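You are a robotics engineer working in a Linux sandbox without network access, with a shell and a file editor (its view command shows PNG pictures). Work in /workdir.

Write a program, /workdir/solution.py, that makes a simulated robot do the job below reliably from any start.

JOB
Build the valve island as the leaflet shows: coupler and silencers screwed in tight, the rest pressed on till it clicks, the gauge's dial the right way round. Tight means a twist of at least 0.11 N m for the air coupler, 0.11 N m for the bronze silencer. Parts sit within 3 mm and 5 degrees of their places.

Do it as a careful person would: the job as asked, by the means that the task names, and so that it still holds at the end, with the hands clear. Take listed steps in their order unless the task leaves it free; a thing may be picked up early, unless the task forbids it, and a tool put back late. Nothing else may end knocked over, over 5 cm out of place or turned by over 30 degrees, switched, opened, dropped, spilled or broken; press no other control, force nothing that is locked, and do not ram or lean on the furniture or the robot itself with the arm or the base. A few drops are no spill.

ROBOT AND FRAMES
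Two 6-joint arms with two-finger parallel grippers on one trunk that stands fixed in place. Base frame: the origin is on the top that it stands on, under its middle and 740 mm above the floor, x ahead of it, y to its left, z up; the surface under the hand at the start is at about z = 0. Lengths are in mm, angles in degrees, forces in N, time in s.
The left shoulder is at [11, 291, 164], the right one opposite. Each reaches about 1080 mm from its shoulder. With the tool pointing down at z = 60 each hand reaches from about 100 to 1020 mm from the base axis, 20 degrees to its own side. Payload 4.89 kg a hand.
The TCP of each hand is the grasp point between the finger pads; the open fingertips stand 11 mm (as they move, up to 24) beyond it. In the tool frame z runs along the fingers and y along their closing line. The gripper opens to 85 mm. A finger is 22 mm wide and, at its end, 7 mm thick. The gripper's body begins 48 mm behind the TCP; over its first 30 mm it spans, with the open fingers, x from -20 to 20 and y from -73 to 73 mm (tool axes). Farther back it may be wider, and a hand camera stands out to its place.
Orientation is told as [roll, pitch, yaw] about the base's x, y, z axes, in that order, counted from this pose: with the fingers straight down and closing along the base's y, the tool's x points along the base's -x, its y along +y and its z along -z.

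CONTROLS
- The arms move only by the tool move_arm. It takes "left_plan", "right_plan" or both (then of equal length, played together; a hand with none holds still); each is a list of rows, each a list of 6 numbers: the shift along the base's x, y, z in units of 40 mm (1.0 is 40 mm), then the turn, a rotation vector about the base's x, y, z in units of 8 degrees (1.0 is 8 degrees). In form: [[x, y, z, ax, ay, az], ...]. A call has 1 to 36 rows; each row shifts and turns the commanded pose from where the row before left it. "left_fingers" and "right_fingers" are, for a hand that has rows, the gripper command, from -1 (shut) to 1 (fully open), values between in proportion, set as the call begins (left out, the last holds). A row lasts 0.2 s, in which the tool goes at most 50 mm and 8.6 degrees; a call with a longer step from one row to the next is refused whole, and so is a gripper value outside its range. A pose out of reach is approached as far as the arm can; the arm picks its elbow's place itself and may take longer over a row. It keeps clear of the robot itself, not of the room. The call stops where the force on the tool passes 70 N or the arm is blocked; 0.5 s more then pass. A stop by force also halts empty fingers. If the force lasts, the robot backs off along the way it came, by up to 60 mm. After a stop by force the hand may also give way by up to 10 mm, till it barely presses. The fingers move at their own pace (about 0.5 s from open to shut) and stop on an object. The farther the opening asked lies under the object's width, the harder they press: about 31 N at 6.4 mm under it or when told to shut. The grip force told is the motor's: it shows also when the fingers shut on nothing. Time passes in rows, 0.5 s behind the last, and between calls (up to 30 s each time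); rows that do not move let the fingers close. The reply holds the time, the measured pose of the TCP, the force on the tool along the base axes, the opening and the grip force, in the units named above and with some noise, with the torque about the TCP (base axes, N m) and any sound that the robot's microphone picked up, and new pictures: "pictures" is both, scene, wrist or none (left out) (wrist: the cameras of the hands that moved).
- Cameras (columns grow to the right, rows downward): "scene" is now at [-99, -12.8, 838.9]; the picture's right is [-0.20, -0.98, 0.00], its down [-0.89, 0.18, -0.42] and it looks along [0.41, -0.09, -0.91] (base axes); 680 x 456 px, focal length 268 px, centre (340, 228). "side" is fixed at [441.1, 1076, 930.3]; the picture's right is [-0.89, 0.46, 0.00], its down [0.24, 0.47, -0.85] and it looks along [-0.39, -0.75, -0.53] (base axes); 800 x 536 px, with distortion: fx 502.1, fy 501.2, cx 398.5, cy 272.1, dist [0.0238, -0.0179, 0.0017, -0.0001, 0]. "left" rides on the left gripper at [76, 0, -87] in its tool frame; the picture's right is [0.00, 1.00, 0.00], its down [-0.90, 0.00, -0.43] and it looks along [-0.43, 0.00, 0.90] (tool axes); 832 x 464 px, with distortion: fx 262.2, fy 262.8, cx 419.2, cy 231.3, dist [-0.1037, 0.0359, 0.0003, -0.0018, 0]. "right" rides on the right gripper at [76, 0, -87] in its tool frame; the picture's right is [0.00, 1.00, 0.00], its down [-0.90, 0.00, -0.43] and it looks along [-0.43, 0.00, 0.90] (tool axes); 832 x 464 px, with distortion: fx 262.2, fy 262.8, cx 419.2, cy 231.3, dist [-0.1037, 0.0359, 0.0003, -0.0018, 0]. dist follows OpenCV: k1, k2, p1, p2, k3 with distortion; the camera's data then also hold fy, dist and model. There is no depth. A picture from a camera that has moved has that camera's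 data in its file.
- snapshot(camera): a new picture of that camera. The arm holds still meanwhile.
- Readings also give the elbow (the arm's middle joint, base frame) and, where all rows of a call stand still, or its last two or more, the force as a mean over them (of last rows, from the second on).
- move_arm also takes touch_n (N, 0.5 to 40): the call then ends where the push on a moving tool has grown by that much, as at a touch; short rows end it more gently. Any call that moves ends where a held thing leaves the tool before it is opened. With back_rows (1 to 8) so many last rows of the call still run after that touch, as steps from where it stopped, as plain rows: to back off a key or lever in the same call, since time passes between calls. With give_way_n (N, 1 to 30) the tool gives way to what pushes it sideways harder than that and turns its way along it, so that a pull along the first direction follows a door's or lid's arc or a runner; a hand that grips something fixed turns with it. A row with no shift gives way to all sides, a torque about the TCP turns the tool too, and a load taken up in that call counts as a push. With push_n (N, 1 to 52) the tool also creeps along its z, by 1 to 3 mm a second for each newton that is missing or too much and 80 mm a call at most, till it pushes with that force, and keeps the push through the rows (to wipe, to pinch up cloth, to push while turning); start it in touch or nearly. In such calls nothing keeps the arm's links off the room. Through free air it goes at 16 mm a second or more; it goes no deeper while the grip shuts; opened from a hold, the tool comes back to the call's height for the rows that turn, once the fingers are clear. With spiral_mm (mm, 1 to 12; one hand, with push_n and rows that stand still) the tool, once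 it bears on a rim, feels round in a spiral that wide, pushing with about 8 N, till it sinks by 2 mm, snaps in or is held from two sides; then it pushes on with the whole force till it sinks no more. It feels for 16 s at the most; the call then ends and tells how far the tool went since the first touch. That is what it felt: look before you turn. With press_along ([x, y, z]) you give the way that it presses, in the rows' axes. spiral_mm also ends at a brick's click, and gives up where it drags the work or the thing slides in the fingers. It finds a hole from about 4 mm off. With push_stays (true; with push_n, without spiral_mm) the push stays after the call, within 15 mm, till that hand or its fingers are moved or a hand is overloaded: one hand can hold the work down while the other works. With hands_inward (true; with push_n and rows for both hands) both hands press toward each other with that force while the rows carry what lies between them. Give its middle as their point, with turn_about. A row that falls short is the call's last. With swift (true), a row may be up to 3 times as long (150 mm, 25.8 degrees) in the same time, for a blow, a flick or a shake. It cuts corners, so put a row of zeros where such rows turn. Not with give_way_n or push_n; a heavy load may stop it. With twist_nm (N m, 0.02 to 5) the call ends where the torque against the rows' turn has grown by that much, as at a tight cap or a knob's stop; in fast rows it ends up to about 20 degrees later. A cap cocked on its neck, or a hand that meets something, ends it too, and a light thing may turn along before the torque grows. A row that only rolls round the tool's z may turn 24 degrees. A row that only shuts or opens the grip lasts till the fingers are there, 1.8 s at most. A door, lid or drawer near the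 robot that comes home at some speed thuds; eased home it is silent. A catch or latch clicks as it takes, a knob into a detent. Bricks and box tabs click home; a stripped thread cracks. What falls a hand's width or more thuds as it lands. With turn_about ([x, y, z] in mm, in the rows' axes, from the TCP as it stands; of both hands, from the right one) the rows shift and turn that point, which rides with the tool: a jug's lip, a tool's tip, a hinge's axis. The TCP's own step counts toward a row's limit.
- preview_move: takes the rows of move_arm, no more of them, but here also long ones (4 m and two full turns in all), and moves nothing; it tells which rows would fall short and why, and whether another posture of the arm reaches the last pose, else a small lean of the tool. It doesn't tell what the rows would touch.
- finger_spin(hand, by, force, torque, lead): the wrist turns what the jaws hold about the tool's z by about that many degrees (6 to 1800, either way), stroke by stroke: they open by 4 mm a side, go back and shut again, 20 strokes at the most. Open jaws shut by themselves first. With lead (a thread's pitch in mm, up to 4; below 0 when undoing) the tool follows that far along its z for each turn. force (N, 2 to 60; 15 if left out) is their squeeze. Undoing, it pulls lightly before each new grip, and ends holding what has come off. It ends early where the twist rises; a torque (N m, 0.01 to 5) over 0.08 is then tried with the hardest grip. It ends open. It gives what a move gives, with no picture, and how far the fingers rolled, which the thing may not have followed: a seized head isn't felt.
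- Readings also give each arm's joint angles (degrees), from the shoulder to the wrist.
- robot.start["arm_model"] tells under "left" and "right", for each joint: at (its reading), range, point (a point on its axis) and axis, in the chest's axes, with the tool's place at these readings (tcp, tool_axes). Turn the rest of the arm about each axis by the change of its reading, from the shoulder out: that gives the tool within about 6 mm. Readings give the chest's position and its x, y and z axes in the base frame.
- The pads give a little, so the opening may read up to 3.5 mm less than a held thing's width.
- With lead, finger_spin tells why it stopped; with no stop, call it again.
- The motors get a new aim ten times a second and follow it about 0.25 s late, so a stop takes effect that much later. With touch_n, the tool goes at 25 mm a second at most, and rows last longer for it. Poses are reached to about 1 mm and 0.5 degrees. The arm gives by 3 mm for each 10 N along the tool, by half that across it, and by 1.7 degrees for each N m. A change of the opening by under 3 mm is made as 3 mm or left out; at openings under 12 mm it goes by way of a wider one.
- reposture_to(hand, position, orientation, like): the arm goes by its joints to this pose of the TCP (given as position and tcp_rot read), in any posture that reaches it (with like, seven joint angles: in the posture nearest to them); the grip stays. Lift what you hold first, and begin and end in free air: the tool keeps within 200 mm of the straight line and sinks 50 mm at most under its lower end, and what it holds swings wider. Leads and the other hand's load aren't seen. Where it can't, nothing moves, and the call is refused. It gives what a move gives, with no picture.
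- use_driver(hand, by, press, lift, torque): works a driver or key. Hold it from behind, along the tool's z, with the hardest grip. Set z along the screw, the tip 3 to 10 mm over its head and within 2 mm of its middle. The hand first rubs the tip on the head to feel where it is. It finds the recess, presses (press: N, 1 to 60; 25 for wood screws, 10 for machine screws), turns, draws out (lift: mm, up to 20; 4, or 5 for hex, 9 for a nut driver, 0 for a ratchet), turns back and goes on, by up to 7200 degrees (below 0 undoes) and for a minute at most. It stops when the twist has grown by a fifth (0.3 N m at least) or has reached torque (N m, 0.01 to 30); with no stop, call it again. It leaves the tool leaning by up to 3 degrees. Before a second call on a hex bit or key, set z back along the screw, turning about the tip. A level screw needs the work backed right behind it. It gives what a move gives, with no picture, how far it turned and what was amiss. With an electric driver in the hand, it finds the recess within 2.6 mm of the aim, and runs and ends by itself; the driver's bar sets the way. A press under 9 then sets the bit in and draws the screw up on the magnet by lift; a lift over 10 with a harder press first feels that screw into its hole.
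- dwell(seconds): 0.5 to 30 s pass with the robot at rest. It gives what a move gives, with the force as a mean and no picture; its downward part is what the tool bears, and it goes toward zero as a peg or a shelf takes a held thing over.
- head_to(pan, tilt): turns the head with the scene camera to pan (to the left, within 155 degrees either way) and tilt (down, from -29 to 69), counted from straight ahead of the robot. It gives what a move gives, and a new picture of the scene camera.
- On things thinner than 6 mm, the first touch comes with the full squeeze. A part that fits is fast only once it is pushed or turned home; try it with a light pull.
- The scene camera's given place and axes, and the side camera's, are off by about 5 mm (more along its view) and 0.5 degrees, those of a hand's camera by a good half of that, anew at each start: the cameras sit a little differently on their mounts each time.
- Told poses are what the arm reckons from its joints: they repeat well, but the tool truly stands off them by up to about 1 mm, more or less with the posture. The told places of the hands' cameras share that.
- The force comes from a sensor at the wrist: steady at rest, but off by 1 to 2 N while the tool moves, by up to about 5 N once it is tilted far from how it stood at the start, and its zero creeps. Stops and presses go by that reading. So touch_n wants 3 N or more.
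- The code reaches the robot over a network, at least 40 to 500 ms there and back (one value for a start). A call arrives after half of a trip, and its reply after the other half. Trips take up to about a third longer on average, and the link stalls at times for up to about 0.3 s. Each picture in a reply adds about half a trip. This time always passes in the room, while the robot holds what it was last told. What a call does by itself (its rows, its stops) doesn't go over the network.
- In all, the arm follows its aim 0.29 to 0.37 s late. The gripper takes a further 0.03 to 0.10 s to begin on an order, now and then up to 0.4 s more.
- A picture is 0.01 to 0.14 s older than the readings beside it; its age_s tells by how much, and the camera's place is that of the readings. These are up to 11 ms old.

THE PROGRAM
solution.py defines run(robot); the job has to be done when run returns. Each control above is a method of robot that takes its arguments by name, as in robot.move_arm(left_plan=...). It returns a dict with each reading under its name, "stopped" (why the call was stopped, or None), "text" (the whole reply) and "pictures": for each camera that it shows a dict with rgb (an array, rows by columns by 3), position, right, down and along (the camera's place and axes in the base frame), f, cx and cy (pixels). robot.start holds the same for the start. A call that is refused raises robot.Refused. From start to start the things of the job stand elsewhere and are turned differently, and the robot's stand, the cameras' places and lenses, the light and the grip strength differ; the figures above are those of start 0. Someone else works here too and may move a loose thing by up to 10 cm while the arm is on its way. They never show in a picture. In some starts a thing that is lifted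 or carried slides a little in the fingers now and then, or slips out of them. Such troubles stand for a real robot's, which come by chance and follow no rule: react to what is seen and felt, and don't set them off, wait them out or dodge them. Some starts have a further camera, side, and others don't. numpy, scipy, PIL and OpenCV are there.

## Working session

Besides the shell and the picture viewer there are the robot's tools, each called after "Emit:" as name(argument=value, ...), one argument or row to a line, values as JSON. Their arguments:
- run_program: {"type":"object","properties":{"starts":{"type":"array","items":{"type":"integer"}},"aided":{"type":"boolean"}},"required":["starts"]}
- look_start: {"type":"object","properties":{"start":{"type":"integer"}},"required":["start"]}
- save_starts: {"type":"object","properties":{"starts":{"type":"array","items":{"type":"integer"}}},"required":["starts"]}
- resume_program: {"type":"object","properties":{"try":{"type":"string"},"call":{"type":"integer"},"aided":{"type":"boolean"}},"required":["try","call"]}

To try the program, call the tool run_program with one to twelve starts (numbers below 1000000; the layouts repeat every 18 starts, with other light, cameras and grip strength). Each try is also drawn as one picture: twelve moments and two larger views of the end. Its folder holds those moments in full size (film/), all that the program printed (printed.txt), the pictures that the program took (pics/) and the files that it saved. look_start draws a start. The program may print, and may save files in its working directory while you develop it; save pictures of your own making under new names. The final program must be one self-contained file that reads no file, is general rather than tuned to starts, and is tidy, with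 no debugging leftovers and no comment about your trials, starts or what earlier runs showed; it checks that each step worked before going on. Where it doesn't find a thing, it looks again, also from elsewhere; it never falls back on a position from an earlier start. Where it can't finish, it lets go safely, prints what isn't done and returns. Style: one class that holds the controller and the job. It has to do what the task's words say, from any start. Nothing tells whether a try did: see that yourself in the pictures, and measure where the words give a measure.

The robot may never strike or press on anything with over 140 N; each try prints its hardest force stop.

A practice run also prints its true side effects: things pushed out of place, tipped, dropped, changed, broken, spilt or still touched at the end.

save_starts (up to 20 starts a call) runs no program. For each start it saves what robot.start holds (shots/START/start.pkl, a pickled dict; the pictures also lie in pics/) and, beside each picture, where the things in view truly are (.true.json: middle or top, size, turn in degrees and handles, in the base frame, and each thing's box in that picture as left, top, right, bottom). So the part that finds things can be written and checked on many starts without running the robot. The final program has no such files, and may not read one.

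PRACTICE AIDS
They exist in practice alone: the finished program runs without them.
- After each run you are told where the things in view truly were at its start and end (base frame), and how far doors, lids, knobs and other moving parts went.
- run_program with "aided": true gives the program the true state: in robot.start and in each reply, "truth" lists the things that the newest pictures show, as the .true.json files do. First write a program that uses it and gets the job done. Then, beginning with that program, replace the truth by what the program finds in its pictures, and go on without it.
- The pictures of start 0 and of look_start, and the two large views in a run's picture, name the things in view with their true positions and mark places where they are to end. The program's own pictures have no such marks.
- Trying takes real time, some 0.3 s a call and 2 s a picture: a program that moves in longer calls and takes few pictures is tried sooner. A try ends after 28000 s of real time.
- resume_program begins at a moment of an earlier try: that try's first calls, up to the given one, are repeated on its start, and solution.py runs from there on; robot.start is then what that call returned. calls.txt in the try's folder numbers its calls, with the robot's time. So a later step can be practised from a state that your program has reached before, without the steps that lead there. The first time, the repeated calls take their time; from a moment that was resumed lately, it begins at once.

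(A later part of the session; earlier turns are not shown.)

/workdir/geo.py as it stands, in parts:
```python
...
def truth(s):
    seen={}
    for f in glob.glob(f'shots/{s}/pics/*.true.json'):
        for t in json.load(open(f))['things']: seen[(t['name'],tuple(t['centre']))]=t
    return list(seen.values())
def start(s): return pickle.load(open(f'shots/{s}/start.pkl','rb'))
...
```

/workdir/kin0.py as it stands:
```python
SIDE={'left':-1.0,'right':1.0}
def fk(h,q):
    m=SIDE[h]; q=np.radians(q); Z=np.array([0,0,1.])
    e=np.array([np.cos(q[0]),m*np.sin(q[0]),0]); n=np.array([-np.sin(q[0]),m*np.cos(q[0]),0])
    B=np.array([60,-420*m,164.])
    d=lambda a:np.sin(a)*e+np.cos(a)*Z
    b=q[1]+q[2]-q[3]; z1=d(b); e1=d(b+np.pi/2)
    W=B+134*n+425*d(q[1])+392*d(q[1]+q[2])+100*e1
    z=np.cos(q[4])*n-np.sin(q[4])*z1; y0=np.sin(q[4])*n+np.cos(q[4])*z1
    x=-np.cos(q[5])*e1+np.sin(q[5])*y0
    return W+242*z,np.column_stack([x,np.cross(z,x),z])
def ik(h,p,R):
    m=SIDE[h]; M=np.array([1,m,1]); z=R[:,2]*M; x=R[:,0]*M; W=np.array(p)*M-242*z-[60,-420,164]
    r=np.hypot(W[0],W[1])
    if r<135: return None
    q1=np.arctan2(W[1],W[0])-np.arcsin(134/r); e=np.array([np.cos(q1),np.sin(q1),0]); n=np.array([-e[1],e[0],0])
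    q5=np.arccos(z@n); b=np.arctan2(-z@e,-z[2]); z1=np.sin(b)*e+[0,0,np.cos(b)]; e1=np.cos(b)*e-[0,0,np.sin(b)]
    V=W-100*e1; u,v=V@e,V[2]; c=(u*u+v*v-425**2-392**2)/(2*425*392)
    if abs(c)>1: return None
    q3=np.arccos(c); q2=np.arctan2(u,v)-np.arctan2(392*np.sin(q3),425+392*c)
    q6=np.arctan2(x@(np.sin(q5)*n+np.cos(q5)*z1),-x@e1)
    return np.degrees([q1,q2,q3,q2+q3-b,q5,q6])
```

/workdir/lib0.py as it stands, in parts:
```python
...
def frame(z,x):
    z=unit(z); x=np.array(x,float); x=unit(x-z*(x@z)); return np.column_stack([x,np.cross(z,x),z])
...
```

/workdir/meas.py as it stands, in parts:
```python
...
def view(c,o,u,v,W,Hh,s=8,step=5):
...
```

View /workdir/v/a.png

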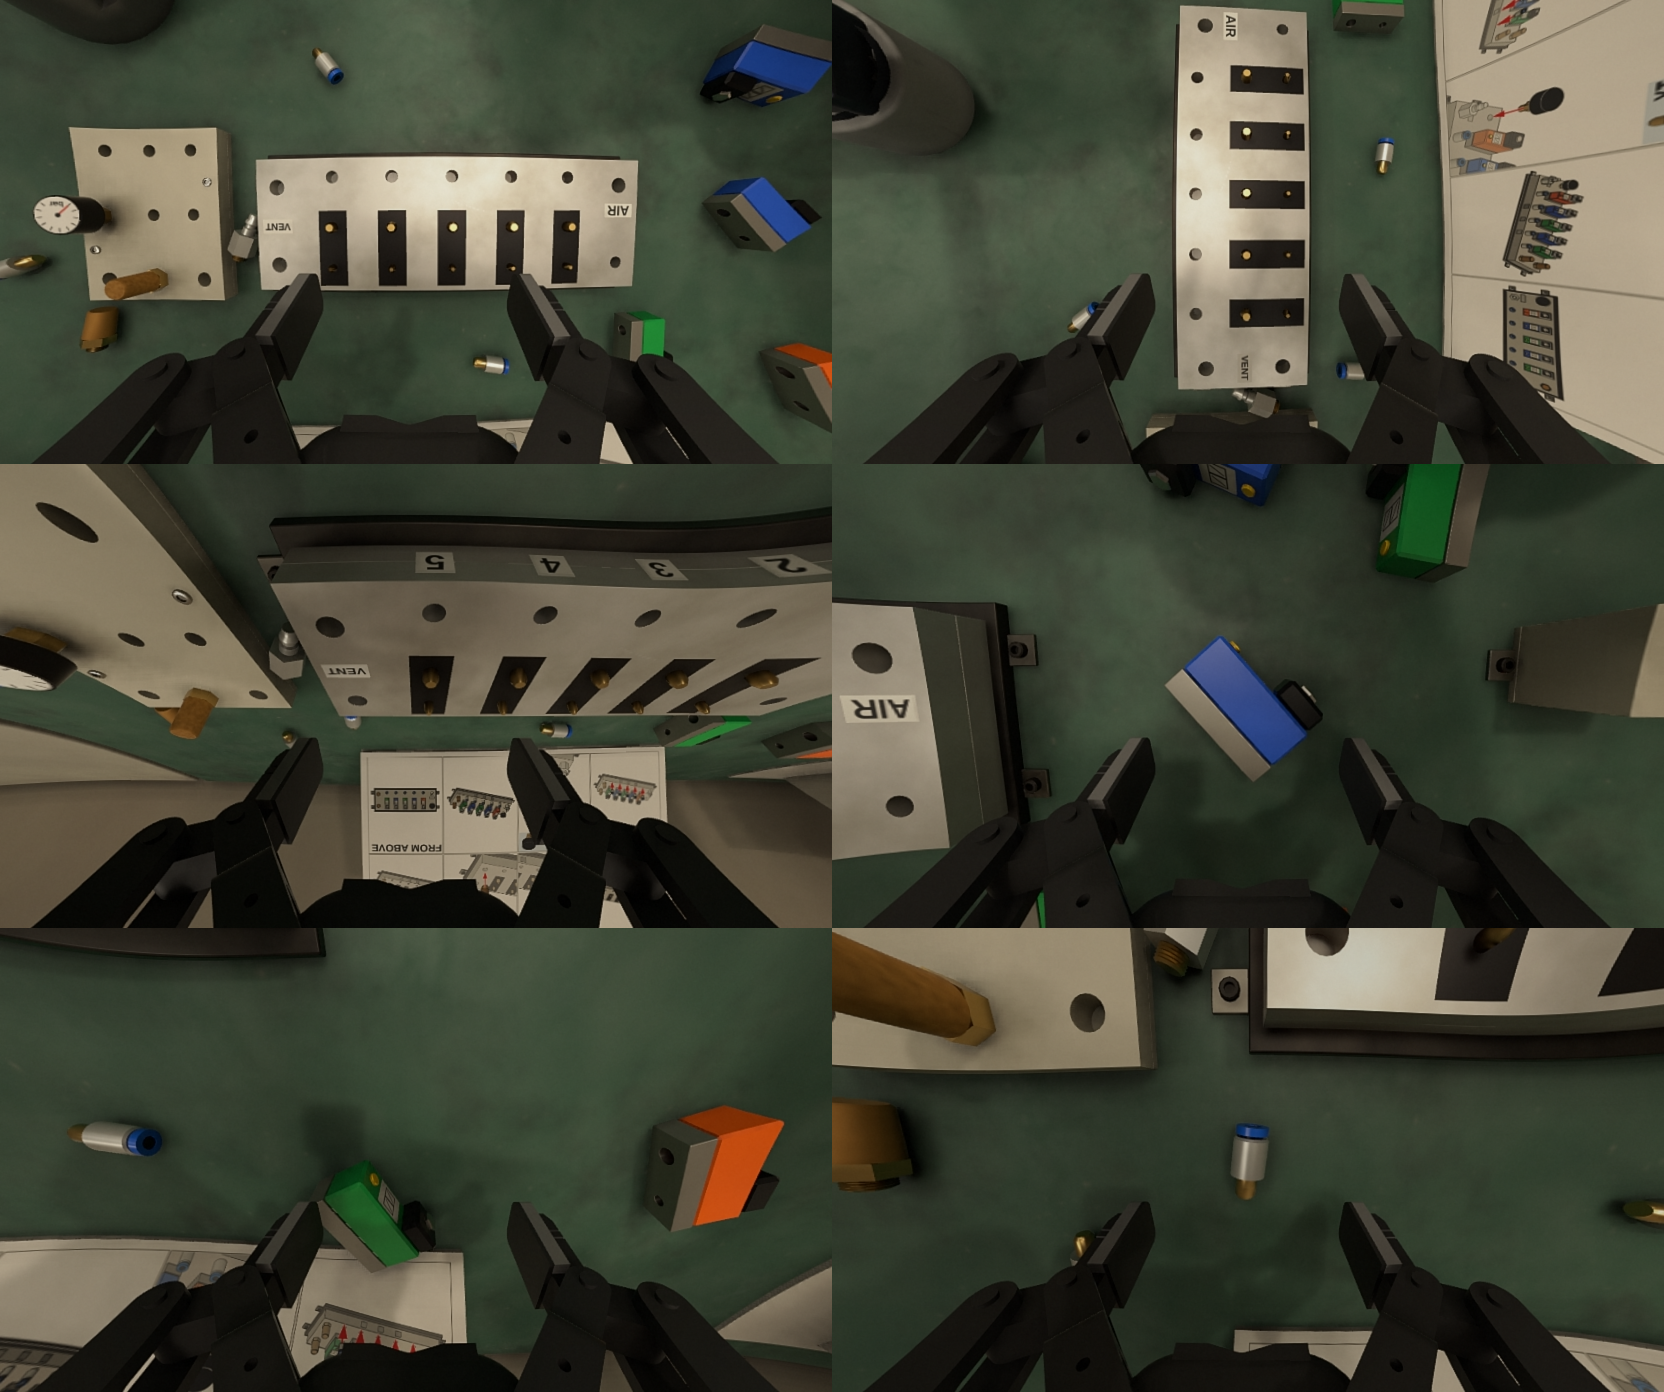

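```bash
cd /workdir && python selffit.py; cat selffit2.py; python selffit2.py; grep -n "spin" runs/005_start0/printed.txt | cut -c1-400 | head; cat runs/005_start0/calls.txt | tail -40 | cut -c1-200
```

```text
21600 550 384
('sh', 'fa') 37.7 53
('ua', 'fl') 29.2 33
('ua', 'fr') 28.1 30
('ua', 'knu') 38.3 24
('ua', 'cam') 26.7 19
('sh', 'fl') 19.1 18
('sh', 'fr') 21.2 14
('ua0', 'fl') 10.0 11
('ua0', 'fa') 52.6 9
('ua0', 'fr') 8.6 7
('fa', 'knu') 41.6 7
('base', 'fa') 59.4 4
('base', 'fr') 33.5 4
('sh', 'knu') 34.9 3
('base', 'knu') 58.2 2
('sh', 'body') 48.3 2
('ua0', 'w2b') 70.8 2
('ua0', 'body') 35.1 2
('ua0', 'cam') 12.3 2
('base', 'cam') 67.6 1
('sh', 'cam') 30.5 1
('fa', 'fl') 59.6 1
left 301
fa [-5.2 34.3 57.4] [-9.5 22.5 68.2 70.6 73.6 74.9 78.  78.7]
w1 [-16.  -11.3  -5. ] [-27.  -25.9 -24.7 -24.7 -24.5 -22.2 -21.7 -21.3]
w2a [-27.  -24.  -21.3] [-38.3 -37.4 -36.7 -36.5 -36.4 -36.2 -36.1 -35.3]
w2b [-27.  -19.2 -10.9] [-38.4 -36.2 -31.4 -31.2 -28.5 -27.8 -26.7 -25.3]
body [-17.4 -11.8  -6.6] [-28.8 -25.7 -24.8 -20.2 -19.7 -18.8 -17.9 -16.5]
knu [-18.1  -8.1  -2.3] [-18.5 -17.3 -13.9 -12.4  -9.3  -8.6  -8.5  -6. ]
fl [-2.9  6.4 18.4] [-7.4 -2.6 -1.5 -1.4  5.   6.9 10.5 10.5]
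fr [-9.4 -0.9  8.8] [-12.1 -12.   -5.2  -5.2  -2.   -0.4   0.5   1.7]
cam [-22.8 -12.8  -6.2] [-23.5 -18.  -12.3 -11.2 -10.2  -8.2  -7.6  -6.4]
other free [-54.  -33.6 -12.2   0.8] bad [-47.7  -7.4   6.8  27.3  42. ]
from selffit import *
Cf,Cb=caps('right',free[:,:6]),caps('right',bad[:,:6]); names=list(Cf)
def mast(C):
    N=len(C['fa'][0]); t=lambda p:np.tile(p,(N,1))*1.
    M=[(t([0,0,0]),t([0,0,80]),70),(t([0,0,90]),t([-150,0,780]),45)]
    return np.min([dist(C[n],m) for n in names[3:] for m in M],0)
mf,mb=mast(Cf),mast(Cb)
okb=mb>15; okf=mf>15
print('bad not mast',okb.sum())
G={'base':['fa','w1','w2a','w2b','body','knu','fl','fr','cam'],'sh':['fa','w1','w2a','w2b','body','knu','fl','fr','cam'],'ua0':['fa','w1','w2a','w2b','body','knu','fl','fr','cam'],'ua':['w1','w2a','w2b','body','knu','fl','fr','cam'],'fa':['body','knu','fl','fr','cam']}
Df={(a,b):dist(Cf[a],Cf[b])[okf] for a in G for b in G[a]}; Db={(a,b):dist(Cb[a],Cb[b])[okb] for a in G for b in G[a]}
for a in G: print(a,[(b,int(np.sort(Df[a,b])[1])) for b in G[a]])
mn=lambda D:np.min(list(D.values()),0)
for m in (10,20,25,30,35,40,45,50,60): print(m,(mn(Db)>m).sum(),(mn(Df)<m).sum(),len(mn(Df)))
k=np.array(list(Db.values())).argmin(0); K=list(Db)
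for i in np.argsort(-mn(Db))[:25]: print(K[k[i]],round(mn(Db)[i]),bad[okb][i,:6],Cb['body'][1][okb][i])
21600 550 384
bad not mast 314
base [('fa', 57), ('w1', 53), ('w2a', 96), ('w2b', 124), ('body', 66), ('knu', 53), ('fl', 21), ('fr', 33), ('cam', 59)]
sh [('fa', 37), ('w1', 35), ('w2a', 84), ('w2b', 96), ('body', 43), ('knu', 34), ('fl', 16), ('fr', 18), ('cam', 27)]
ua0 [('fa', 52), ('w1', 47), ('w2a', 37), ('w2b', 70), ('body', 35), ('knu', 17), ('fl', 10), ('fr', 5), ('cam', 12)]
ua [('w1', 46), ('w2a', 35), ('w2b', 33), ('body', 47), ('knu', 37), ('fl', 26), ('fr', 26), ('cam', 24)]
fa [('body', 38), ('knu', 40), ('fl', 59), ('fr', 58), ('cam', -8)]
10 239 72 20297
20 125 233 20297
25 86 386 20297
30 57 570 20297
35 25 780 20297
40 7 1066 20297
45 1 1383 20297
50 0 1837 20297
60 0 2944 20297
('ua', 'w2b') 49 [-10.8  52.6 154.9 252.   55.7  73.3] [ 408.5 -265.8   58.2]
('fa', 'body') 44 [ -37.6   29.3  128.6  148.2  147.9 -101.3] [ 414.9 -681.5   77.6]
('fa', 'knu') 44 [ 40.6  40.7 101.2 130.  146.3  67.3] [508.2 -20.8  77. ]
('fa', 'knu') 42 [ 44.7  -7.3 145.1 120.1 149.3  78.8] [ 255.2 -216.3  193.3]
('sh', 'w1') 41 [ 36.5  41.3 159.5 241.8  58.6 141.9] [175.3 -72.7  87.8]
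('ua0', 'knu') 41 [ -4.3 -30.9 155.9 102.5  84.3 150.1] [ 210.  -282.3  130.5]
('fa', 'body') 41 [-66.8  13.9 146.6 147.  151.1  88.5] [ 188.7 -706.   114.4]
('fa', 'knu') 40 [ 53.7  17.  121.4 163.  147.5  54.8] [352.6  -4.2 246.9]
('fa', 'knu') 40 [-54.  -16.  138.8  97.8 147.9  47.6] [ 226.6 -632.9  247.2]
('fa', 'knu') 40 [  57.9   24.2  144.1  177.7  148.1 -133.3] [ 246.1 -105.5  107.8]
('ua0', 'w2a') 39 [-71.   10.4 159.5 200.5  44.4  55.2] [ 378.5 -610.3  158.1]
('fa', 'knu') 39 [-27.8  32.  136.5 184.7 148.1  49.9] [ 437.1 -608.2   93.3]
('ua', 'w2a') 39 [  36.8   13.1  159.5  128.8  144.2 -118.2] [ 178.6 -312.7   57.9]
('fa', 'knu') 39 [ -21.2   31.   137.   187.   150.4 -104.1] [ 452.5 -565.9  108.7]
('sh', 'w1') 38 [-37.8 -19.1 159.3 143.6  91.6  88. ] [ 313.9 -452.8  123.9]
('fa', 'knu') 38 [ 45.5  35.7 130.4 176.  148.7  51.5] [372.4 -90.7  70.7]
('ua0', 'w2a') 38 [ -9.3  20.  159.8 206.1 127.6 157.4] [ 351.2 -423.1  111.2]
('fa', 'knu') 37 [  64.8  -36.2  137.2   86.2  148.7 -123.3] [ 142.3 -225.5  332.9]
('ua', 'w2a') 37 [ -70.6    3.4  159.8  193.5   48.  -174.6] [ 372.3 -606.8  169. ]
('ua', 'w2a') 37 [-129.8   -1.5  159.6  146.5   39.7   64.3] [ 112.9 -742.8  113.1]
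('ua0', 'knu') 37 [-150.2  -38.2  157.8  103.7   81.1 -155.5] [  21.3 -622.8  137.3]
('sh', 'w1') 36 [-126.2  -15.5  159.7  138.    44.4  -26.9] [ 132.3 -725.9  142.6]
('base', 'fl') 35 [ 94.5  -5.2 147.6  92.7 102.7 -29. ] [ -53.8 -272.6  107.6]
('ua', 'w2a') 35 [ -41.1  -11.5  159.9  150.3  145.2 -132.3] [ 237.3 -556.9  166. ]
('sh', 'w1') 35 [-12.9 -17.7 159.8 165.9 125.5  25.5] [ 316.2 -429.   190.5]
10:spin {'by': 1800, 'lead': 1.5, 'torque': 0.2} | position: [277.8, -237.8, 65.0] | tcp_rot: [0.1, -0.7, -139.6] | wrist_force: [0.4, -0.5, -0.1] | mean force: [0.31, -0.39, -0.63] | wrist_torque: [0.06, 0.05, 0.02] | finger_gap: 32.5 | grip_force: 0.1 | fingers rolled: 1040.0 | strokes: 7 | t 90.5
12:spin {'by': 1800, 'lead': 1.5, 'torque': 0.2} | position: [277.9, -237.6, 64.6] | tcp_rot: [-0.1, 0.4, 59.1] | wrist_force: [0.1, -0.5, -0.4] | mean force: [0.07, -0.6, -0.19] | wrist_torque: [0.06, 0.03, 0.03] | finger_gap: 32.5 | grip_force: 0.1 | fingers rolled: 27.0 | strokes: 2 | stopped: the twist at the wrist rose to the torque asked for | t 113.2
19 90.5 s finger_spin
20 90.9 s snapshot
21 113.2 s finger_spin
22 113.7 s snapshot
23 116.0 s move_arm
24 117.7 s move_arm
25 118.2 s snapshot
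26 121.3 s move_arm
27 122.7 s move_arm
28 124.3 s move_arm
29 125.7 s move_arm
30 126.2 s snapshot
31 128.7 s move_arm
32 130.5 s move_arm
33 131.0 s snapshot
34 135.6 s move_arm
35 137.0 s move_arm
36 139.5 s move_arm
37 140.9 s move_arm
38 141.5 s snapshot
39 145.1 s move_arm
40 145.6 s snapshot
41 148.0 s move_arm
42 150.2 s move_arm
43 152.4 s move_arm
44 154.6 s move_arm
45 155.0 s snapshot
46 158.5 s move_arm
47 159.0 s snapshot
48 161.4 s move_arm
49 161.9 s snapshot
50 163.7 s move_arm
51 165.3 s move_arm
52 166.9 s move_arm
53 168.5 s move_arm
54 170.1 s move_arm
55 170.6 s snapshot
56 173.3 s move_arm
57 175.1 s move_arm
58 175.6 s snapshot
```

View /workdir/shots/12/pics/000_side.png

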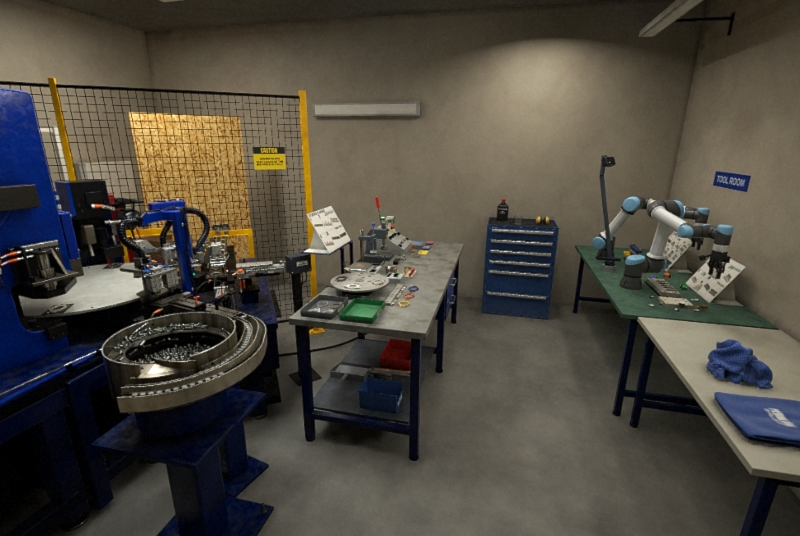

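```bash
mkdir -p /workdir/src && cd /workdir/src && cat > a_geo.py <<'EOF'
"""Builds the valve island: coupler, silencers, valves, fittings and gauge, in that order.

Lengths are in mm, angles in degrees. Poses are 4 x 4 matrices in the base frame, and the helpers
take whole stacks of them. A part's frame has its origin at its foot and z toward its top.
"""
import itertools
import math
from types import SimpleNamespace as Record

import cv2
import numpy as np
from scipy.ndimage import map_coordinates
from scipy.optimize import least_squares
from scipy.spatial.transform import Rotation

# ---------------------------------------------------------------------------------------------
# Poses
# ---------------------------------------------------------------------------------------------

UP = np.array([0.0, 0.0, 1.0])
TOOL_DOWN = np.diag([-1.0, 1.0, -1.0, 1.0])


def length(v):
    return np.linalg.norm(v, axis=-1)


def dot(a, b):
    return (a * b).sum(-1)


def grid(*axes):
    """Every combination of the axes' values, as one flat array for each axis."""
    return [a.ravel() for a in np.meshgrid(*[np.asarray(a, float) for a in axes], indexing="ij")]


def shift(x=0.0, y=0.0, z=0.0):
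    offset = np.stack(np.broadcast_arrays(x, y, z), -1)
    pose = np.tile(np.eye(4), offset.shape[:-1] + (1, 1))
    pose[..., :3, 3] = offset
    return pose


def turn(axis, degrees):
    angle = np.radians(degrees)
    i, j = {"x": (1, 2), "y": (2, 0), "z": (0, 1)}[axis]
    pose = np.tile(np.eye(4), np.shape(angle) + (1, 1))
    pose[..., i, i] = pose[..., j, j] = np.cos(angle)
    pose[..., j, i], pose[..., i, j] = np.sin(angle), -np.sin(angle)
    return pose


def from_axes(x, y, z, origin):
    pose = shift(*np.moveaxis(np.asarray(origin, float), -1, 0))
    pose[..., :3, :3] = np.stack([x, y, z], -1)
    return pose


def inverse(pose):
    return np.linalg.inv(pose)


def place_of(pose):
    return pose[..., :3, 3]


def carried(pose, points):
    """Points of a pose's frame, told in the frame that the pose is given in."""
    return np.asarray(points, float) @ np.swapaxes(pose[..., :3, :3], -1, -2) + pose[..., None, :3, 3]


def bearing(v):
    return np.degrees(np.arctan2(v[..., 1], v[..., 0]))


def step_between(a, b):
    """Shift and rotation vector that lead from pose a to pose b."""
    rotation = Rotation.from_matrix(b[..., :3, :3] @ np.swapaxes(a[..., :3, :3], -1, -2))
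    return place_of(b) - place_of(a), rotation.as_rotvec(degrees=True)


def solid(pose, low, high):
    """A box between two corners in a pose's frame."""
    low, high = np.array(low, float), np.array(high, float)
    return Record(pose=pose @ shift(*(low + high) / 2), half=(high - low) / 2)


def corners(box):
    return carried(box.pose, np.stack(grid((-1, 1), (-1, 1), (-1, 1)), -1) * box.half)


def distance_to(box, points):
    """Signed distance of points from a box."""
    over = np.abs((points - place_of(box.pose)) @ box.pose[:3, :3]) - box.half
    return length(np.maximum(over, 0)) + np.minimum(over.max(-1), 0)


def capsule_gap(a, b):
    """Distance between two capsules, each (one end, other end, radius)."""
    u, v, w = a[1] - a[0], b[1] - b[0], a[0] - b[0]
    uu, vv, uv, uw, vw = dot(u, u), dot(v, v), dot(u, v), dot(u, w), dot(v, w)
    s = np.clip((uv * vw - uw * vv) / (uu * vv - uv * uv + 1e-6), 0, 1)
    t = np.clip((uv * s + vw) / vv, 0, 1)
    s = np.clip((uv * t - uw) / uu, 0, 1)
    return length(w + u * s[..., None] - v * t[..., None]) - a[2] - b[2]


# ---------------------------------------------------------------------------------------------
# The robot
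# ---------------------------------------------------------------------------------------------

MIRROR = {"right": 1.0, "left": -1.0}
OTHER = {"right": "left", "left": "right"}
SHOULDER = {"right": np.array([60.0, -420.0, 164.0]), "left": np.array([60.0, 420.0, 164.0])}
UPPER_ARM, FOREARM, WRIST_SIDE, WRIST_AHEAD, TOOL_LENGTH = 425.0, 392.0, 134.0, 100.0, 242.0
JOINT_LOW = np.array([-168, -90, 18, -62, 32, -170])
JOINT_HIGH = np.array([168, 108, 157.5, 268, 143, 170])
PARKED = np.array([-160.0, 0, 60, 60, 90, 0])
CAMERA_IN_TOOL = from_axes([0, 1, 0], [-0.9033, 0, -0.4291], [-0.4291, 0, 0.9033], [76, 0, -87])
PAD_HALF_WIDTH, FULLY_OPEN = 11.0, 85.0
# What the controller keeps between the links of one arm: (fixed end, moving end, distance).
OWN_GAPS = [(a, b, gap)
            for a in ("column", "shoulder", "upper arm")
            for b, gap in (("forearm", 40), ("wrist 1", 42), ("wrist 2", 42), ("wrist 3", 42),
                           ("knuckles", 42), ("finger 1", 33), ("finger 2", 33), ("camera", 33))
            if (a, b) != ("upper arm", "forearm")]


def arm_shape(hand, joints):
    """The TCP's pose and the links, as capsules, at these joint angles."""
    q = np.radians(np.asarray(joints, float))[..., None]
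    turned, raised, bent, pitched, swung, rolled = np.moveaxis(q, -2, 0)
    ahead = np.cos(turned) * [1, 0, 0] + np.sin(turned) * [0, MIRROR[hand], 0]
    side = -np.sin(turned) * [1, 0, 0] + np.cos(turned) * [0, MIRROR[hand], 0]

    def leaning(angle):
        return np.sin(angle) * ahead + np.cos(angle) * UP

    upper, fore = leaning(raised), leaning(raised + bent)
    wrist_up, wrist_ahead = leaning(raised + bent - pitched), leaning(raised + bent - pitched + np.pi / 2)
    base = SHOULDER[hand] + 0 * ahead
    shoulder, elbow = base + 138 * side, base + UPPER_ARM * upper + 7 * side
    wrist_1 = elbow + FOREARM * fore
    wrist_2 = wrist_1 + (WRIST_SIDE - 7) * side
    wrist_3 = wrist_2 + WRIST_AHEAD * wrist_ahead
    z = np.cos(swung) * side - np.sin(swung) * wrist_up
    x = np.sin(rolled) * (np.sin(swung) * side + np.cos(swung) * wrist_up) - np.cos(rolled) * wrist_ahead
    y = np.cross(z, x)
    tcp = wrist_3 + TOOL_LENGTH * z
    links = {"column": (base - 164 * UP, base + 20 * UP, 62),
             "shoulder": (shoulder - 100 * side, shoulder + 20 * side, 60),
             "upper arm": (shoulder, shoulder + 400 * upper, 50),
             "elbow": (elbow + 20 * side, elbow + 140 * side, 55),
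             "forearm": (elbow + 10 * fore, wrist_1, 38),
             "wrist 1": (wrist_1 - 20 * side, wrist_2, 40),
             "wrist 2": (wrist_2 - 10 * wrist_ahead, wrist_3 + 10 * wrist_ahead, 40),
             "wrist 3": (wrist_3 - 20 * z, tcp - 95 * z, 40),
             "knuckles": (tcp - 65 * z - 55 * y, tcp - 65 * z + 55 * y, 20),
             "finger 1": (tcp - 50 * z - 55 * y, tcp - 48 * y, 14),
             "finger 2": (tcp - 50 * z + 55 * y, tcp + 48 * y, 14),
             "camera": (tcp - 100 * z + 30 * x, tcp - 100 * z + 80 * x, 24)}
    return from_axes(x, y, z, tcp), links


def joints_for(hand, pose):
    """Joint angles, elbow up, for poses of the TCP; NaN where the arm can't take the pose."""
    mirror = np.array([1, MIRROR[hand], 1])
    x, z = pose[..., :3, 0] * mirror, pose[..., :3, 2] * mirror
    wrist = (place_of(pose) - SHOULDER[hand]) * mirror - TOOL_LENGTH * z
    with np.errstate(invalid="ignore", divide="ignore"):
        turned = np.arctan2(wrist[..., 1], wrist[..., 0]) - np.arcsin(WRIST_SIDE / length(wrist[..., :2]))
        ahead = np.stack([np.cos(turned), np.sin(turned), 0 * turned], -1)
        side = np.cross(UP, ahead)
        swung = np.arccos(dot(z, side))[..., None]
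        pitch = np.arctan2(-dot(z, ahead), -z[..., 2])[..., None]
        wrist_up = np.sin(pitch) * ahead + np.cos(pitch) * UP
        wrist_ahead = np.cos(pitch) * ahead - np.sin(pitch) * UP
        wrist = wrist - WRIST_AHEAD * wrist_ahead
        out, high = dot(wrist, ahead), wrist[..., 2]
        bent = np.arccos((out ** 2 + high ** 2 - UPPER_ARM ** 2 - FOREARM ** 2) / (2 * UPPER_ARM * FOREARM))
        raised = np.arctan2(out, high) - np.arctan2(FOREARM * np.sin(bent), UPPER_ARM + FOREARM * np.cos(bent))
        rolled = np.arctan2(dot(x, np.sin(swung) * side + np.cos(swung) * wrist_up), -dot(x, wrist_ahead))
        q = np.degrees(np.stack([turned, raised, bent, raised + bent - pitch[..., 0], swung[..., 0], rolled], -1))
        q = (q - JOINT_LOW) % 360 + JOINT_LOW
        return np.where((q <= JOINT_HIGH).all(-1, keepdims=True), q, np.nan)


def fingertip(gap):
    """How far the fingertips stand beyond the TCP at this opening."""
    return math.sqrt(57.5 ** 2 - (gap / 2 - 5.7) ** 2) - 33


def hand_balls(gap):
    """The hand as balls (x, y, z, radius) in the tool frame; all but the pads with room to spare."""
    tip, pad = fingertip(gap), gap / 2
    across = np.linspace(-PAD_HALF_WIDTH, PAD_HALF_WIDTH, 5)
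    groups = [grid(across, (pad, pad + 7.5), (tip, tip - 6), (0,)),
              grid(across[::4], (pad, pad + 7.5), tip - np.arange(12, 40, 6), (0,)),
              grid((-7.5, 0, 7.5), (pad + 13.5,), tip - np.arange(7, 42, 7), (0,)),
              grid((-8, 8), (pad + 8, pad + 22), (tip - 49,), (13,)),
              grid((-9, 9), (pad / 2 + 38,), (tip / 2 - 64,), (16,)),
              grid((-9, 9), (12, 34, 56), (-62, -82), (16,)),
              grid((-46,), (9,), (-92, -113), (16,)),
              grid((60, 74, 90), (10,), (-93, -107), (17,)),
              grid((0,), (10,), (-95, -125), (36,))]
    half = np.concatenate([np.stack(group, -1) for group in groups])
    return np.concatenate([half, half * [1, -1, 1, 1]])


def joint_path(hand, waypoints):
    """Joint angles along straight lines through the waypoints, one for each row of a move."""
    path = [waypoints[0]]
    for a, b in zip(waypoints, waypoints[1:]):
        poses, _ = arm_shape(hand, np.linspace(a, b, 21))
        moved, turned = step_between(poses[:-1], poses[1:])
        rows = max(20 * length(moved).max() / 46, 20 * length(turned).max() / 8, np.abs(b - a).max() / 9, 1)
        path.extend(np.linspace(a, b, math.ceil(rows) + 1)[1:])
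    return np.array(path)


EOF
cd /workdir && cat > t1.py <<'EOF'
exec(open('src/a_geo.py').read())
import kin0,time
rng=np.random.default_rng(0)
for h in MIRROR:
    q=rng.uniform(JOINT_LOW,JOINT_HIGH,(2000,6)); T,L=arm_shape(h,q); q2=joints_for(h,T)
    ok=np.abs(q2-q).max(1)<1e-3; print(ok.mean(), np.isnan(q2[:,0]).mean())
    p,R=kin0.fk(h,q[0]); print(np.abs(p-T[0,:3,3]).max(),np.abs(R-T[0,:3,:3]).max())
    print(arm_shape(h,PARKED)[0].round(2), joints_for(h,arm_shape(h,PARKED)[0]))
print(hand_balls(30).shape)
EOF
python t1.py; python - <<'EOF'
import pickle,json,glob
from geo import *
s=start(0); print({k:(v if k!='rgb' else v.shape) for k,v in s['pictures']['scene'].items()})
print({k:(v if k!='rgb' else v.shape) for k,v in s['pictures']['right'].items()})
for i in range(18):
    s=start(i); p=s['pictures']; print(i,p['scene']['rgb'].shape,round(p['scene']['f']),p['scene'].get('dist'),p['right']['rgb'].shape,round(p['right']['f']),round(p['right']['cy']),p['scene']['position'].round())
print(open('runs/003_start0/pics/005_right.json').read())
EOF
```

```text
0.752 0.1235
{'position': array([-99. , -12.8, 838.9]), 'right': array([-0.2043, -0.9789,  0.    ]), 'down': array([-0.8867,  0.185 , -0.4238]), 'along': array([ 0.4148, -0.0866, -0.9058]), 'f': 267.9, 'cx': 340.0, 'cy': 228.0, 'age_s': 0.031, 'rgb': (456, 680, 3)}
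{'position': array([ 416. , -383.3,  363.7]), 'right': array([-0.0016,  1.    , -0.0032]), 'down': array([0.9031, 0.0029, 0.4295]), 'along': array([ 0.4295, -0.0022, -0.9031]), 'f': 262.2, 'cx': 419.2, 'cy': 231.3, 'fy': 262.8, 'dist': array([-0.1037,  0.0359,  0.0003, -0.0018,  0.    ]), 'model': 'radial', 'age_s': 0.034, 'rgb': (464, 832, 3)}
0 (456, 680, 3) 268 None (464, 832, 3) 262 231 [-99. -13. 839.]
1 (456, 680, 3) 282 None (464, 832, 3) 262 231 [-100.  -10.  837.]
2 (456, 680, 3) 267 None (464, 832, 3) 262 231 [-96.   4. 841.]
3 (456, 680, 3) 280 None (464, 832, 3) 262 231 [-96.  -0. 840.]
4 (456, 680, 3) 288 None (464, 832, 3) 262 231 [-97.  -5. 840.]
5 (456, 680, 3) 348 None (464, 832, 3) 262 231 [-101.   -5.  836.]
6 (456, 680, 3) 267 None (464, 832, 3) 262 231 [-97.  -9. 840.]
7 (456, 680, 3) 264 None (464, 832, 3) 262 231 [-104.  -39.  844.]
8 (456, 680, 3) 305 None (464, 832, 3) 262 231 [-100.  -11.  838.]
9 (456, 680, 3) 308 None (464, 832, 3) 262 231 [-99.   2. 838.]
10 (456, 680, 3) 312 None (464, 832, 3) 262 231 [-95. -12. 842.]
11 (456, 680, 3) 344 None (464, 832, 3) 262 231 [-108.  -38.  841.]
12 (456, 680, 3) 284 None (464, 832, 3) 262 231 [-118.  -48.  840.]
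13 (456, 680, 3) 333 None (464, 832, 3) 262 231 [-98.   5. 839.]
14 (456, 680, 3) 319 None (464, 832, 3) 262 231 [-97. -11. 840.]
15 (456, 680, 3) 334 None (464, 832, 3) 262 231 [-103.  -20.  837.]
16 (456, 680, 3) 315 None (464, 832, 3) 262 231 [-100.   -5.  837.]
17 (456, 680, 3) 319 None (464, 832, 3) 262 231 [-96.  -4. 841.]
{"position": [300.5, -121.0, 259.0], "right": [0.0041, 1.0, 0.0071], "down": [0.9979, -0.0045, 0.0645], "along": [0.0646, 0.0068, -0.9978], "f": 262.2, "cx": 419.2, "cy": 231.3, "fy": 262.8, "dist": [-0.1037, 0.0359, 0.0003, -0.0018, 0], "model": "radial", "age_s": 0.036}Traceback (most recent call last):
  File "/workdir/t1.py", line 7, in <module>
    p,R=kin0.fk(h,q[0]); print(np.abs(p-T[0,:3,3]).max(),np.abs(R-T[0,:3,:3]).max())
        ~~~~~~~^^^^^^^^
  File "/workdir/kin0.py", line 3, in fk
    m=SIDE[h]; q=np.radians(q); Z=np.array([0,0,1.])
                 ^^
NameError: name 'np' is not defined
```

```bash
cd /workdir/src && cat > b_model.py <<'EOF'
# ---------------------------------------------------------------------------------------------
# The work: the fixture (manifold and rack) in the manifold's frame, and the parts
# ---------------------------------------------------------------------------------------------

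HERE = np.eye(4)
MANIFOLD_TOP, RACK_TOP = 36.0, 20.0
STATIONS = (100, 50, 0, -50, -100)
MANIFOLD = solid(HERE, (-57, -170, 0), (57, 170, MANIFOLD_TOP))
RACK = solid(HERE, (-77, -362, 0), (57, -198, RACK_TOP))
GASKETS = [solid(shift(20, y, MANIFOLD_TOP), (-32, -12, 0), (32, 12, 0.5)) for y in STATIONS]
BASE_PLATE = [solid(HERE, (-65, -178, 0), (65, 178, 8))]
PINS = [solid(shift(20, y, MANIFOLD_TOP), (-22, -5, 0), (21, 5, 10)) for y in STATIONS]
# Ports of the manifold: x, y and radius.
PORTS = np.array([(34, 148, 5.15), (-34, 148, 6.55), (-32, -148, 6.55), (34, -148, 6.55)]
                 + [(-40, y, 5.15) for y in STATIONS])
# A leaflet stands like a tent: its width, the length of its face and how far that leans back.
LEAFLET_WIDTH, LEAFLET_FACE, LEAFLET_LEAN = 420.0, 300.0, 28.0
# Where loose parts are looked for, in the manifold's frame.
BENCH_LOW, BENCH_HIGH = np.array([-350.0, -560.0]), np.array([310.0, 520.0])


EOF
cat > c_vision.py <<'EOF'
# ---------------------------------------------------------------------------------------------
# Pictures
# ---------------------------------------------------------------------------------------------

def make_view(picture):
    """A picture freed of its distortion, with the camera's told pose."""
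    lens = np.array([[picture["f"], 0, picture["cx"]], [0, picture.get("fy", picture["f"]), picture["cy"]], [0, 0, 1]])
    rgb = np.ascontiguousarray(picture["rgb"])
    maps = cv2.initUndistortRectifyMap(lens, np.array(picture.get("dist", np.zeros(5)), float), None, lens,
                                       rgb.shape[1::-1], cv2.CV_32FC1)
    rgb = cv2.remap(rgb, *maps, cv2.INTER_CUBIC, borderMode=cv2.BORDER_REPLICATE)
    pose = from_axes(picture["right"], picture["down"], picture["along"], picture["position"])
    return Record(rgb=rgb, grey=rgb.astype(np.float32).mean(-1), lens=lens, told=pose, pose=pose)


def pixels(view, points):
    """Columns and rows at which points show."""
    seen = (points - place_of(view.pose)) @ view.pose[:3, :3]
    return seen[..., :2] / np.maximum(seen[..., 2:], 1) * view.lens.diagonal()[:2] + view.lens[:2, 2]


def sample(view, image, points):
    """Values of an image of a view at a table of points; zero outside the picture."""
    return cv2.remap(image, pixels(view, points).astype(np.float32), None, cv2.INTER_LINEAR)


def plane(low, high, height, step):
    """A table of points on a level plane; x grows with the row and y with the column."""
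    x, y = np.meshgrid(np.arange(low[0], high[0], step), np.arange(low[1], high[1], step), indexing="ij")
    return np.stack([x, y, np.full_like(x, height)], -1)


def match_manifold(view, low, high, yaws, step):
    """Best match of the manifold's bright top and dark gaskets in a region: (likeness, pose)."""
    table = plane(np.asarray(low) - 200.0, np.asarray(high) + 200.0, MANIFOLD_TOP, step)
    seen = np.log(sample(view, view.grey, table) + 30)
    patch = plane((-195.0, -195.0), (195.0, 195.0), MANIFOLD_TOP, step)
    best = (-1.0, None)
    for yaw in yaws:
        points = carried(turn("z", -yaw), patch)
        bright = (distance_to(MANIFOLD, points) <= 0) & (np.min([distance_to(g, points) for g in GASKETS], 0) > 0)
        near = distance_to(MANIFOLD, points) < 18
        template = np.where(near, bright - bright[near].mean(), 0).astype(np.float32)
        mean, square = (cv2.matchTemplate(a, near.astype(np.float32), cv2.TM_CCORR) / near.sum()
                        for a in (seen, seen * seen))
        spread = np.sqrt(np.maximum(square - mean * mean, 0.01) * near.sum()) * np.linalg.norm(template)
        likeness = cv2.matchTemplate(seen, template, cv2.TM_CCORR) / spread
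        row, column = np.unravel_index(likeness.argmax(), likeness.shape)
        if likeness.max() > best[0]:
            best = (likeness.max(), shift(*(table[row, column] - patch[0, 0])) @ turn("z", yaw))
    return best


def match_leaflet(view, around, spread):
    """Best match of a leaflet's bright face near a pose: (contrast, middle of its front edge)."""
    up, along = np.linspace(15, LEAFLET_FACE - 15, 8), np.linspace(-0.47, 0.47, 12) * LEAFLET_WIDTH

    def outline(out):
        sides = [grid((0,), along, (-out, -out, LEAFLET_FACE + out)),
                 grid((0,), (-LEAFLET_WIDTH / 2 - out, LEAFLET_WIDTH / 2 + out), up)]
        return carried(turn("y", LEAFLET_LEAN), np.concatenate([np.stack(side, -1) for side in sides]))

    shade = np.log(view.grey + 20)
    for margin, (wide, yaw) in ((12, (spread, 15)), (7, (16, 4)), (4, (5, 1.5))):
        steps = np.linspace(-1, 1, 25 if wide == spread else 9)
        x, y, angle = grid(steps * wide, steps * wide, np.linspace(-yaw, yaw, 9))
        poses = around @ shift(x, y) @ turn("z", angle)
        inside, outside = (sample(view, shade, carried(poses, outline(out))) for out in (-margin, margin))
        contrast = np.where(outside > 0, np.clip(inside - outside, -0.8, 0.8), 0).mean(-1)
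        around = poses[contrast.argmax()]
    return contrast.max(), around


def leaflet_solids(front):
    """The face of a standing leaflet and the room behind it."""
    half = LEAFLET_WIDTH / 2 + 5
    return [solid(front @ turn("y", LEAFLET_LEAN), (-4, -half, -100), (175, half, LEAFLET_FACE + 5))]


def find_port(view, middle, radius):
    """Column and row of the middle of a dark port that shows near a point, or None."""
    angle = np.linspace(0, 2 * np.pi, 40, endpoint=False)
    rays = np.stack([np.cos(angle), np.sin(angle), 0 * angle], -1)
    for reach in (3.5, 1.5, 1.5):
        radii = np.arange(radius - reach, radius + reach, 0.1)
        where = pixels(view, middle + rays[:, None] * radii[:, None])
        if where.min() < 3 or (where + 4 > view.grey.shape[::-1]).any():
            return None
        rise = np.gradient(map_coordinates(view.smooth, [where[..., 1], where[..., 0]], prefilter=False), axis=1)
        rim = middle[:2] + rays[:, :2] * radii[rise.argmax(1), None]
        fit = least_squares(lambda c: length(rim - c[:2]) - c[2], [*middle[:2], radius], loss="cauchy", f_scale=0.25)
        middle = np.append(fit.x[:2], middle[2])
    if np.mean(np.abs(fit.fun) < 0.4) < 0.75 or abs(fit.x[2] - radius) > 1:
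        return None
    return pixels(view, middle)


EOF
cd /workdir && cat > t2.py <<'EOF'
for f in 'a_geo b_model c_vision'.split(): exec(open(f'src/{f}.py').read())
import geo,time
np.set_printoptions(suppress=True,precision=1)
for s in range(18):
    v=make_view(geo.start(s)['pictures']['scene']); t=time.time()
    l,P=match_manifold(v,(100,-600),(520,500),np.arange(-30,31,3),4.0)
    l2,P2=match_manifold(v,P[:2,3]-10,P[:2,3]+10,bearing(P[:3,0])+np.arange(-2,2.1,0.5),2.0)
    c,F=match_leaflet(v,P2@shift(200,0),160)
    c2,F2=match_leaflet(v,P2@shift(200,740),160)
    print(s,round(l,2),round(l2,2),P2[:2,3],bearing(P2[:3,0]).round(1),round(c,2),(F@shift(96))[:2,3],bearing(F[:3,0]).round(1),round(c2,2),(F2@shift(96))[:2,3],[(x['centre'][:2],x['yaw']) for x in geo.truth(s) if x['name']=='leaflet'],round(time.time()-t,1))
EOF
python t2.py
```

```text
0 0.85 0.86 [314. -88.] 0.0 0.57 [624.7 -61.5] 0.9 0.22 [612.7 640.8] [([618.0, -62.0], -88.0)] 0.4
1 0.83 0.83 [312.  12.] 0.0 0.54 [615.  -12.6] -1.2 0.2 [690.  740.8] [([610.0, -16.0], -92.0), ([599.0, 740.0], -90.0)] 0.4
2 0.84 0.84 [314.  10.] 0.0 0.53 [618.1   2.7] 3.0 0.27 [615.3 741.8] [([610.0, 2.0], -88.0)] 0.4
3 0.82 0.84 [312.  18.] 0.0 0.61 [613.1 -26.2] -6.1 0.29 [617. 748.] [([604.0, -33.0], -96.0)] 0.4
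4 0.82 0.82 [316. -82.] 0.0 0.56 [623.6 -50.5] -2.0 0.33 [610.4 648.9] [([613.0, -60.0], -92.0)] 0.4
5 0.83 0.85 [312.   4.] 0.0 0.64 [606.5   6.6] 3.5 0.48 [604.2 733.4] [([600.0, 11.0], -87.0)] 0.4
6 0.87 0.88 [270. -34.] 0.0 0.57 [587.3 -19.9] 0.6 0.32 [563.8 698.3] [([573.0, -26.0], -89.0)] 0.4
7 0.81 0.83 [ 266. -252.] 0.0 0.48 [ 562.1 -299.9] 3.4 0.58 [553.6 477.1] [([556.0, -288.0], -87.0)] 0.4
8 0.76 0.8 [302. -92.] -0.5 0.75 [ 574. -105.] 3.0 0.39 [596.5 627.5] [([582.0, -102.0], -87.0)] 0.4
9 0.84 0.85 [310.  12.] -0.5 0.67 [552.9 -59.4] 1.3 0.13 [636.  643.3] [([550.0, -62.0], -88.0)] 0.4
10 0.84 0.86 [308. -76.] 0.0 0.53 [622.6 -45.6] -1.6 0.3 [597.7 654.3] [([620.0, -62.0], -92.0)] 0.4
11 0.32 0.33 [194. 388.] -22.0 0.22 [571.3 283.2] -9.9 0.0 [489.7 842.3] [([552.0, -427.0], -91.0)] 0.4
12 0.4 0.4 [ 374. -582.] 27.0 0.14 [ 629.9 -408.7] 15.4 0.16 [307.1 254.2] [([574.0, -445.0], -91.0)] 0.4
13 0.81 0.83 [318.  10.] -0.5 0.6 [601.9  11.8] -1.3 0.27 [623.8 743.5] [([587.0, 12.0], -91.0)] 0.4
14 0.83 0.87 [314. -90.] 0.0 0.49 [ 622.  -148.7] 2.4 0.24 [611.  646.8] [([613.0, -147.0], -87.0)] 0.4
15 0.82 0.85 [306. -98.] -0.5 0.68 [606.  -99.9] -0.5 0.27 [606.9 619.5] [([609.0, -90.0], -90.0)] 0.4
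16 0.85 0.87 [314.  14.] 0.0 0.5 [622.3   0. ] -0.4 0.23 [612.7 747.5] [([615.0, -2.0], -90.0)] 0.4
17 0.84 0.85 [312. -90.] 0.0 0.55 [600.7 -77.8] 6.1 0.25 [615.2 641.1] [([596.0, -78.0], -84.0)] 0.4
```

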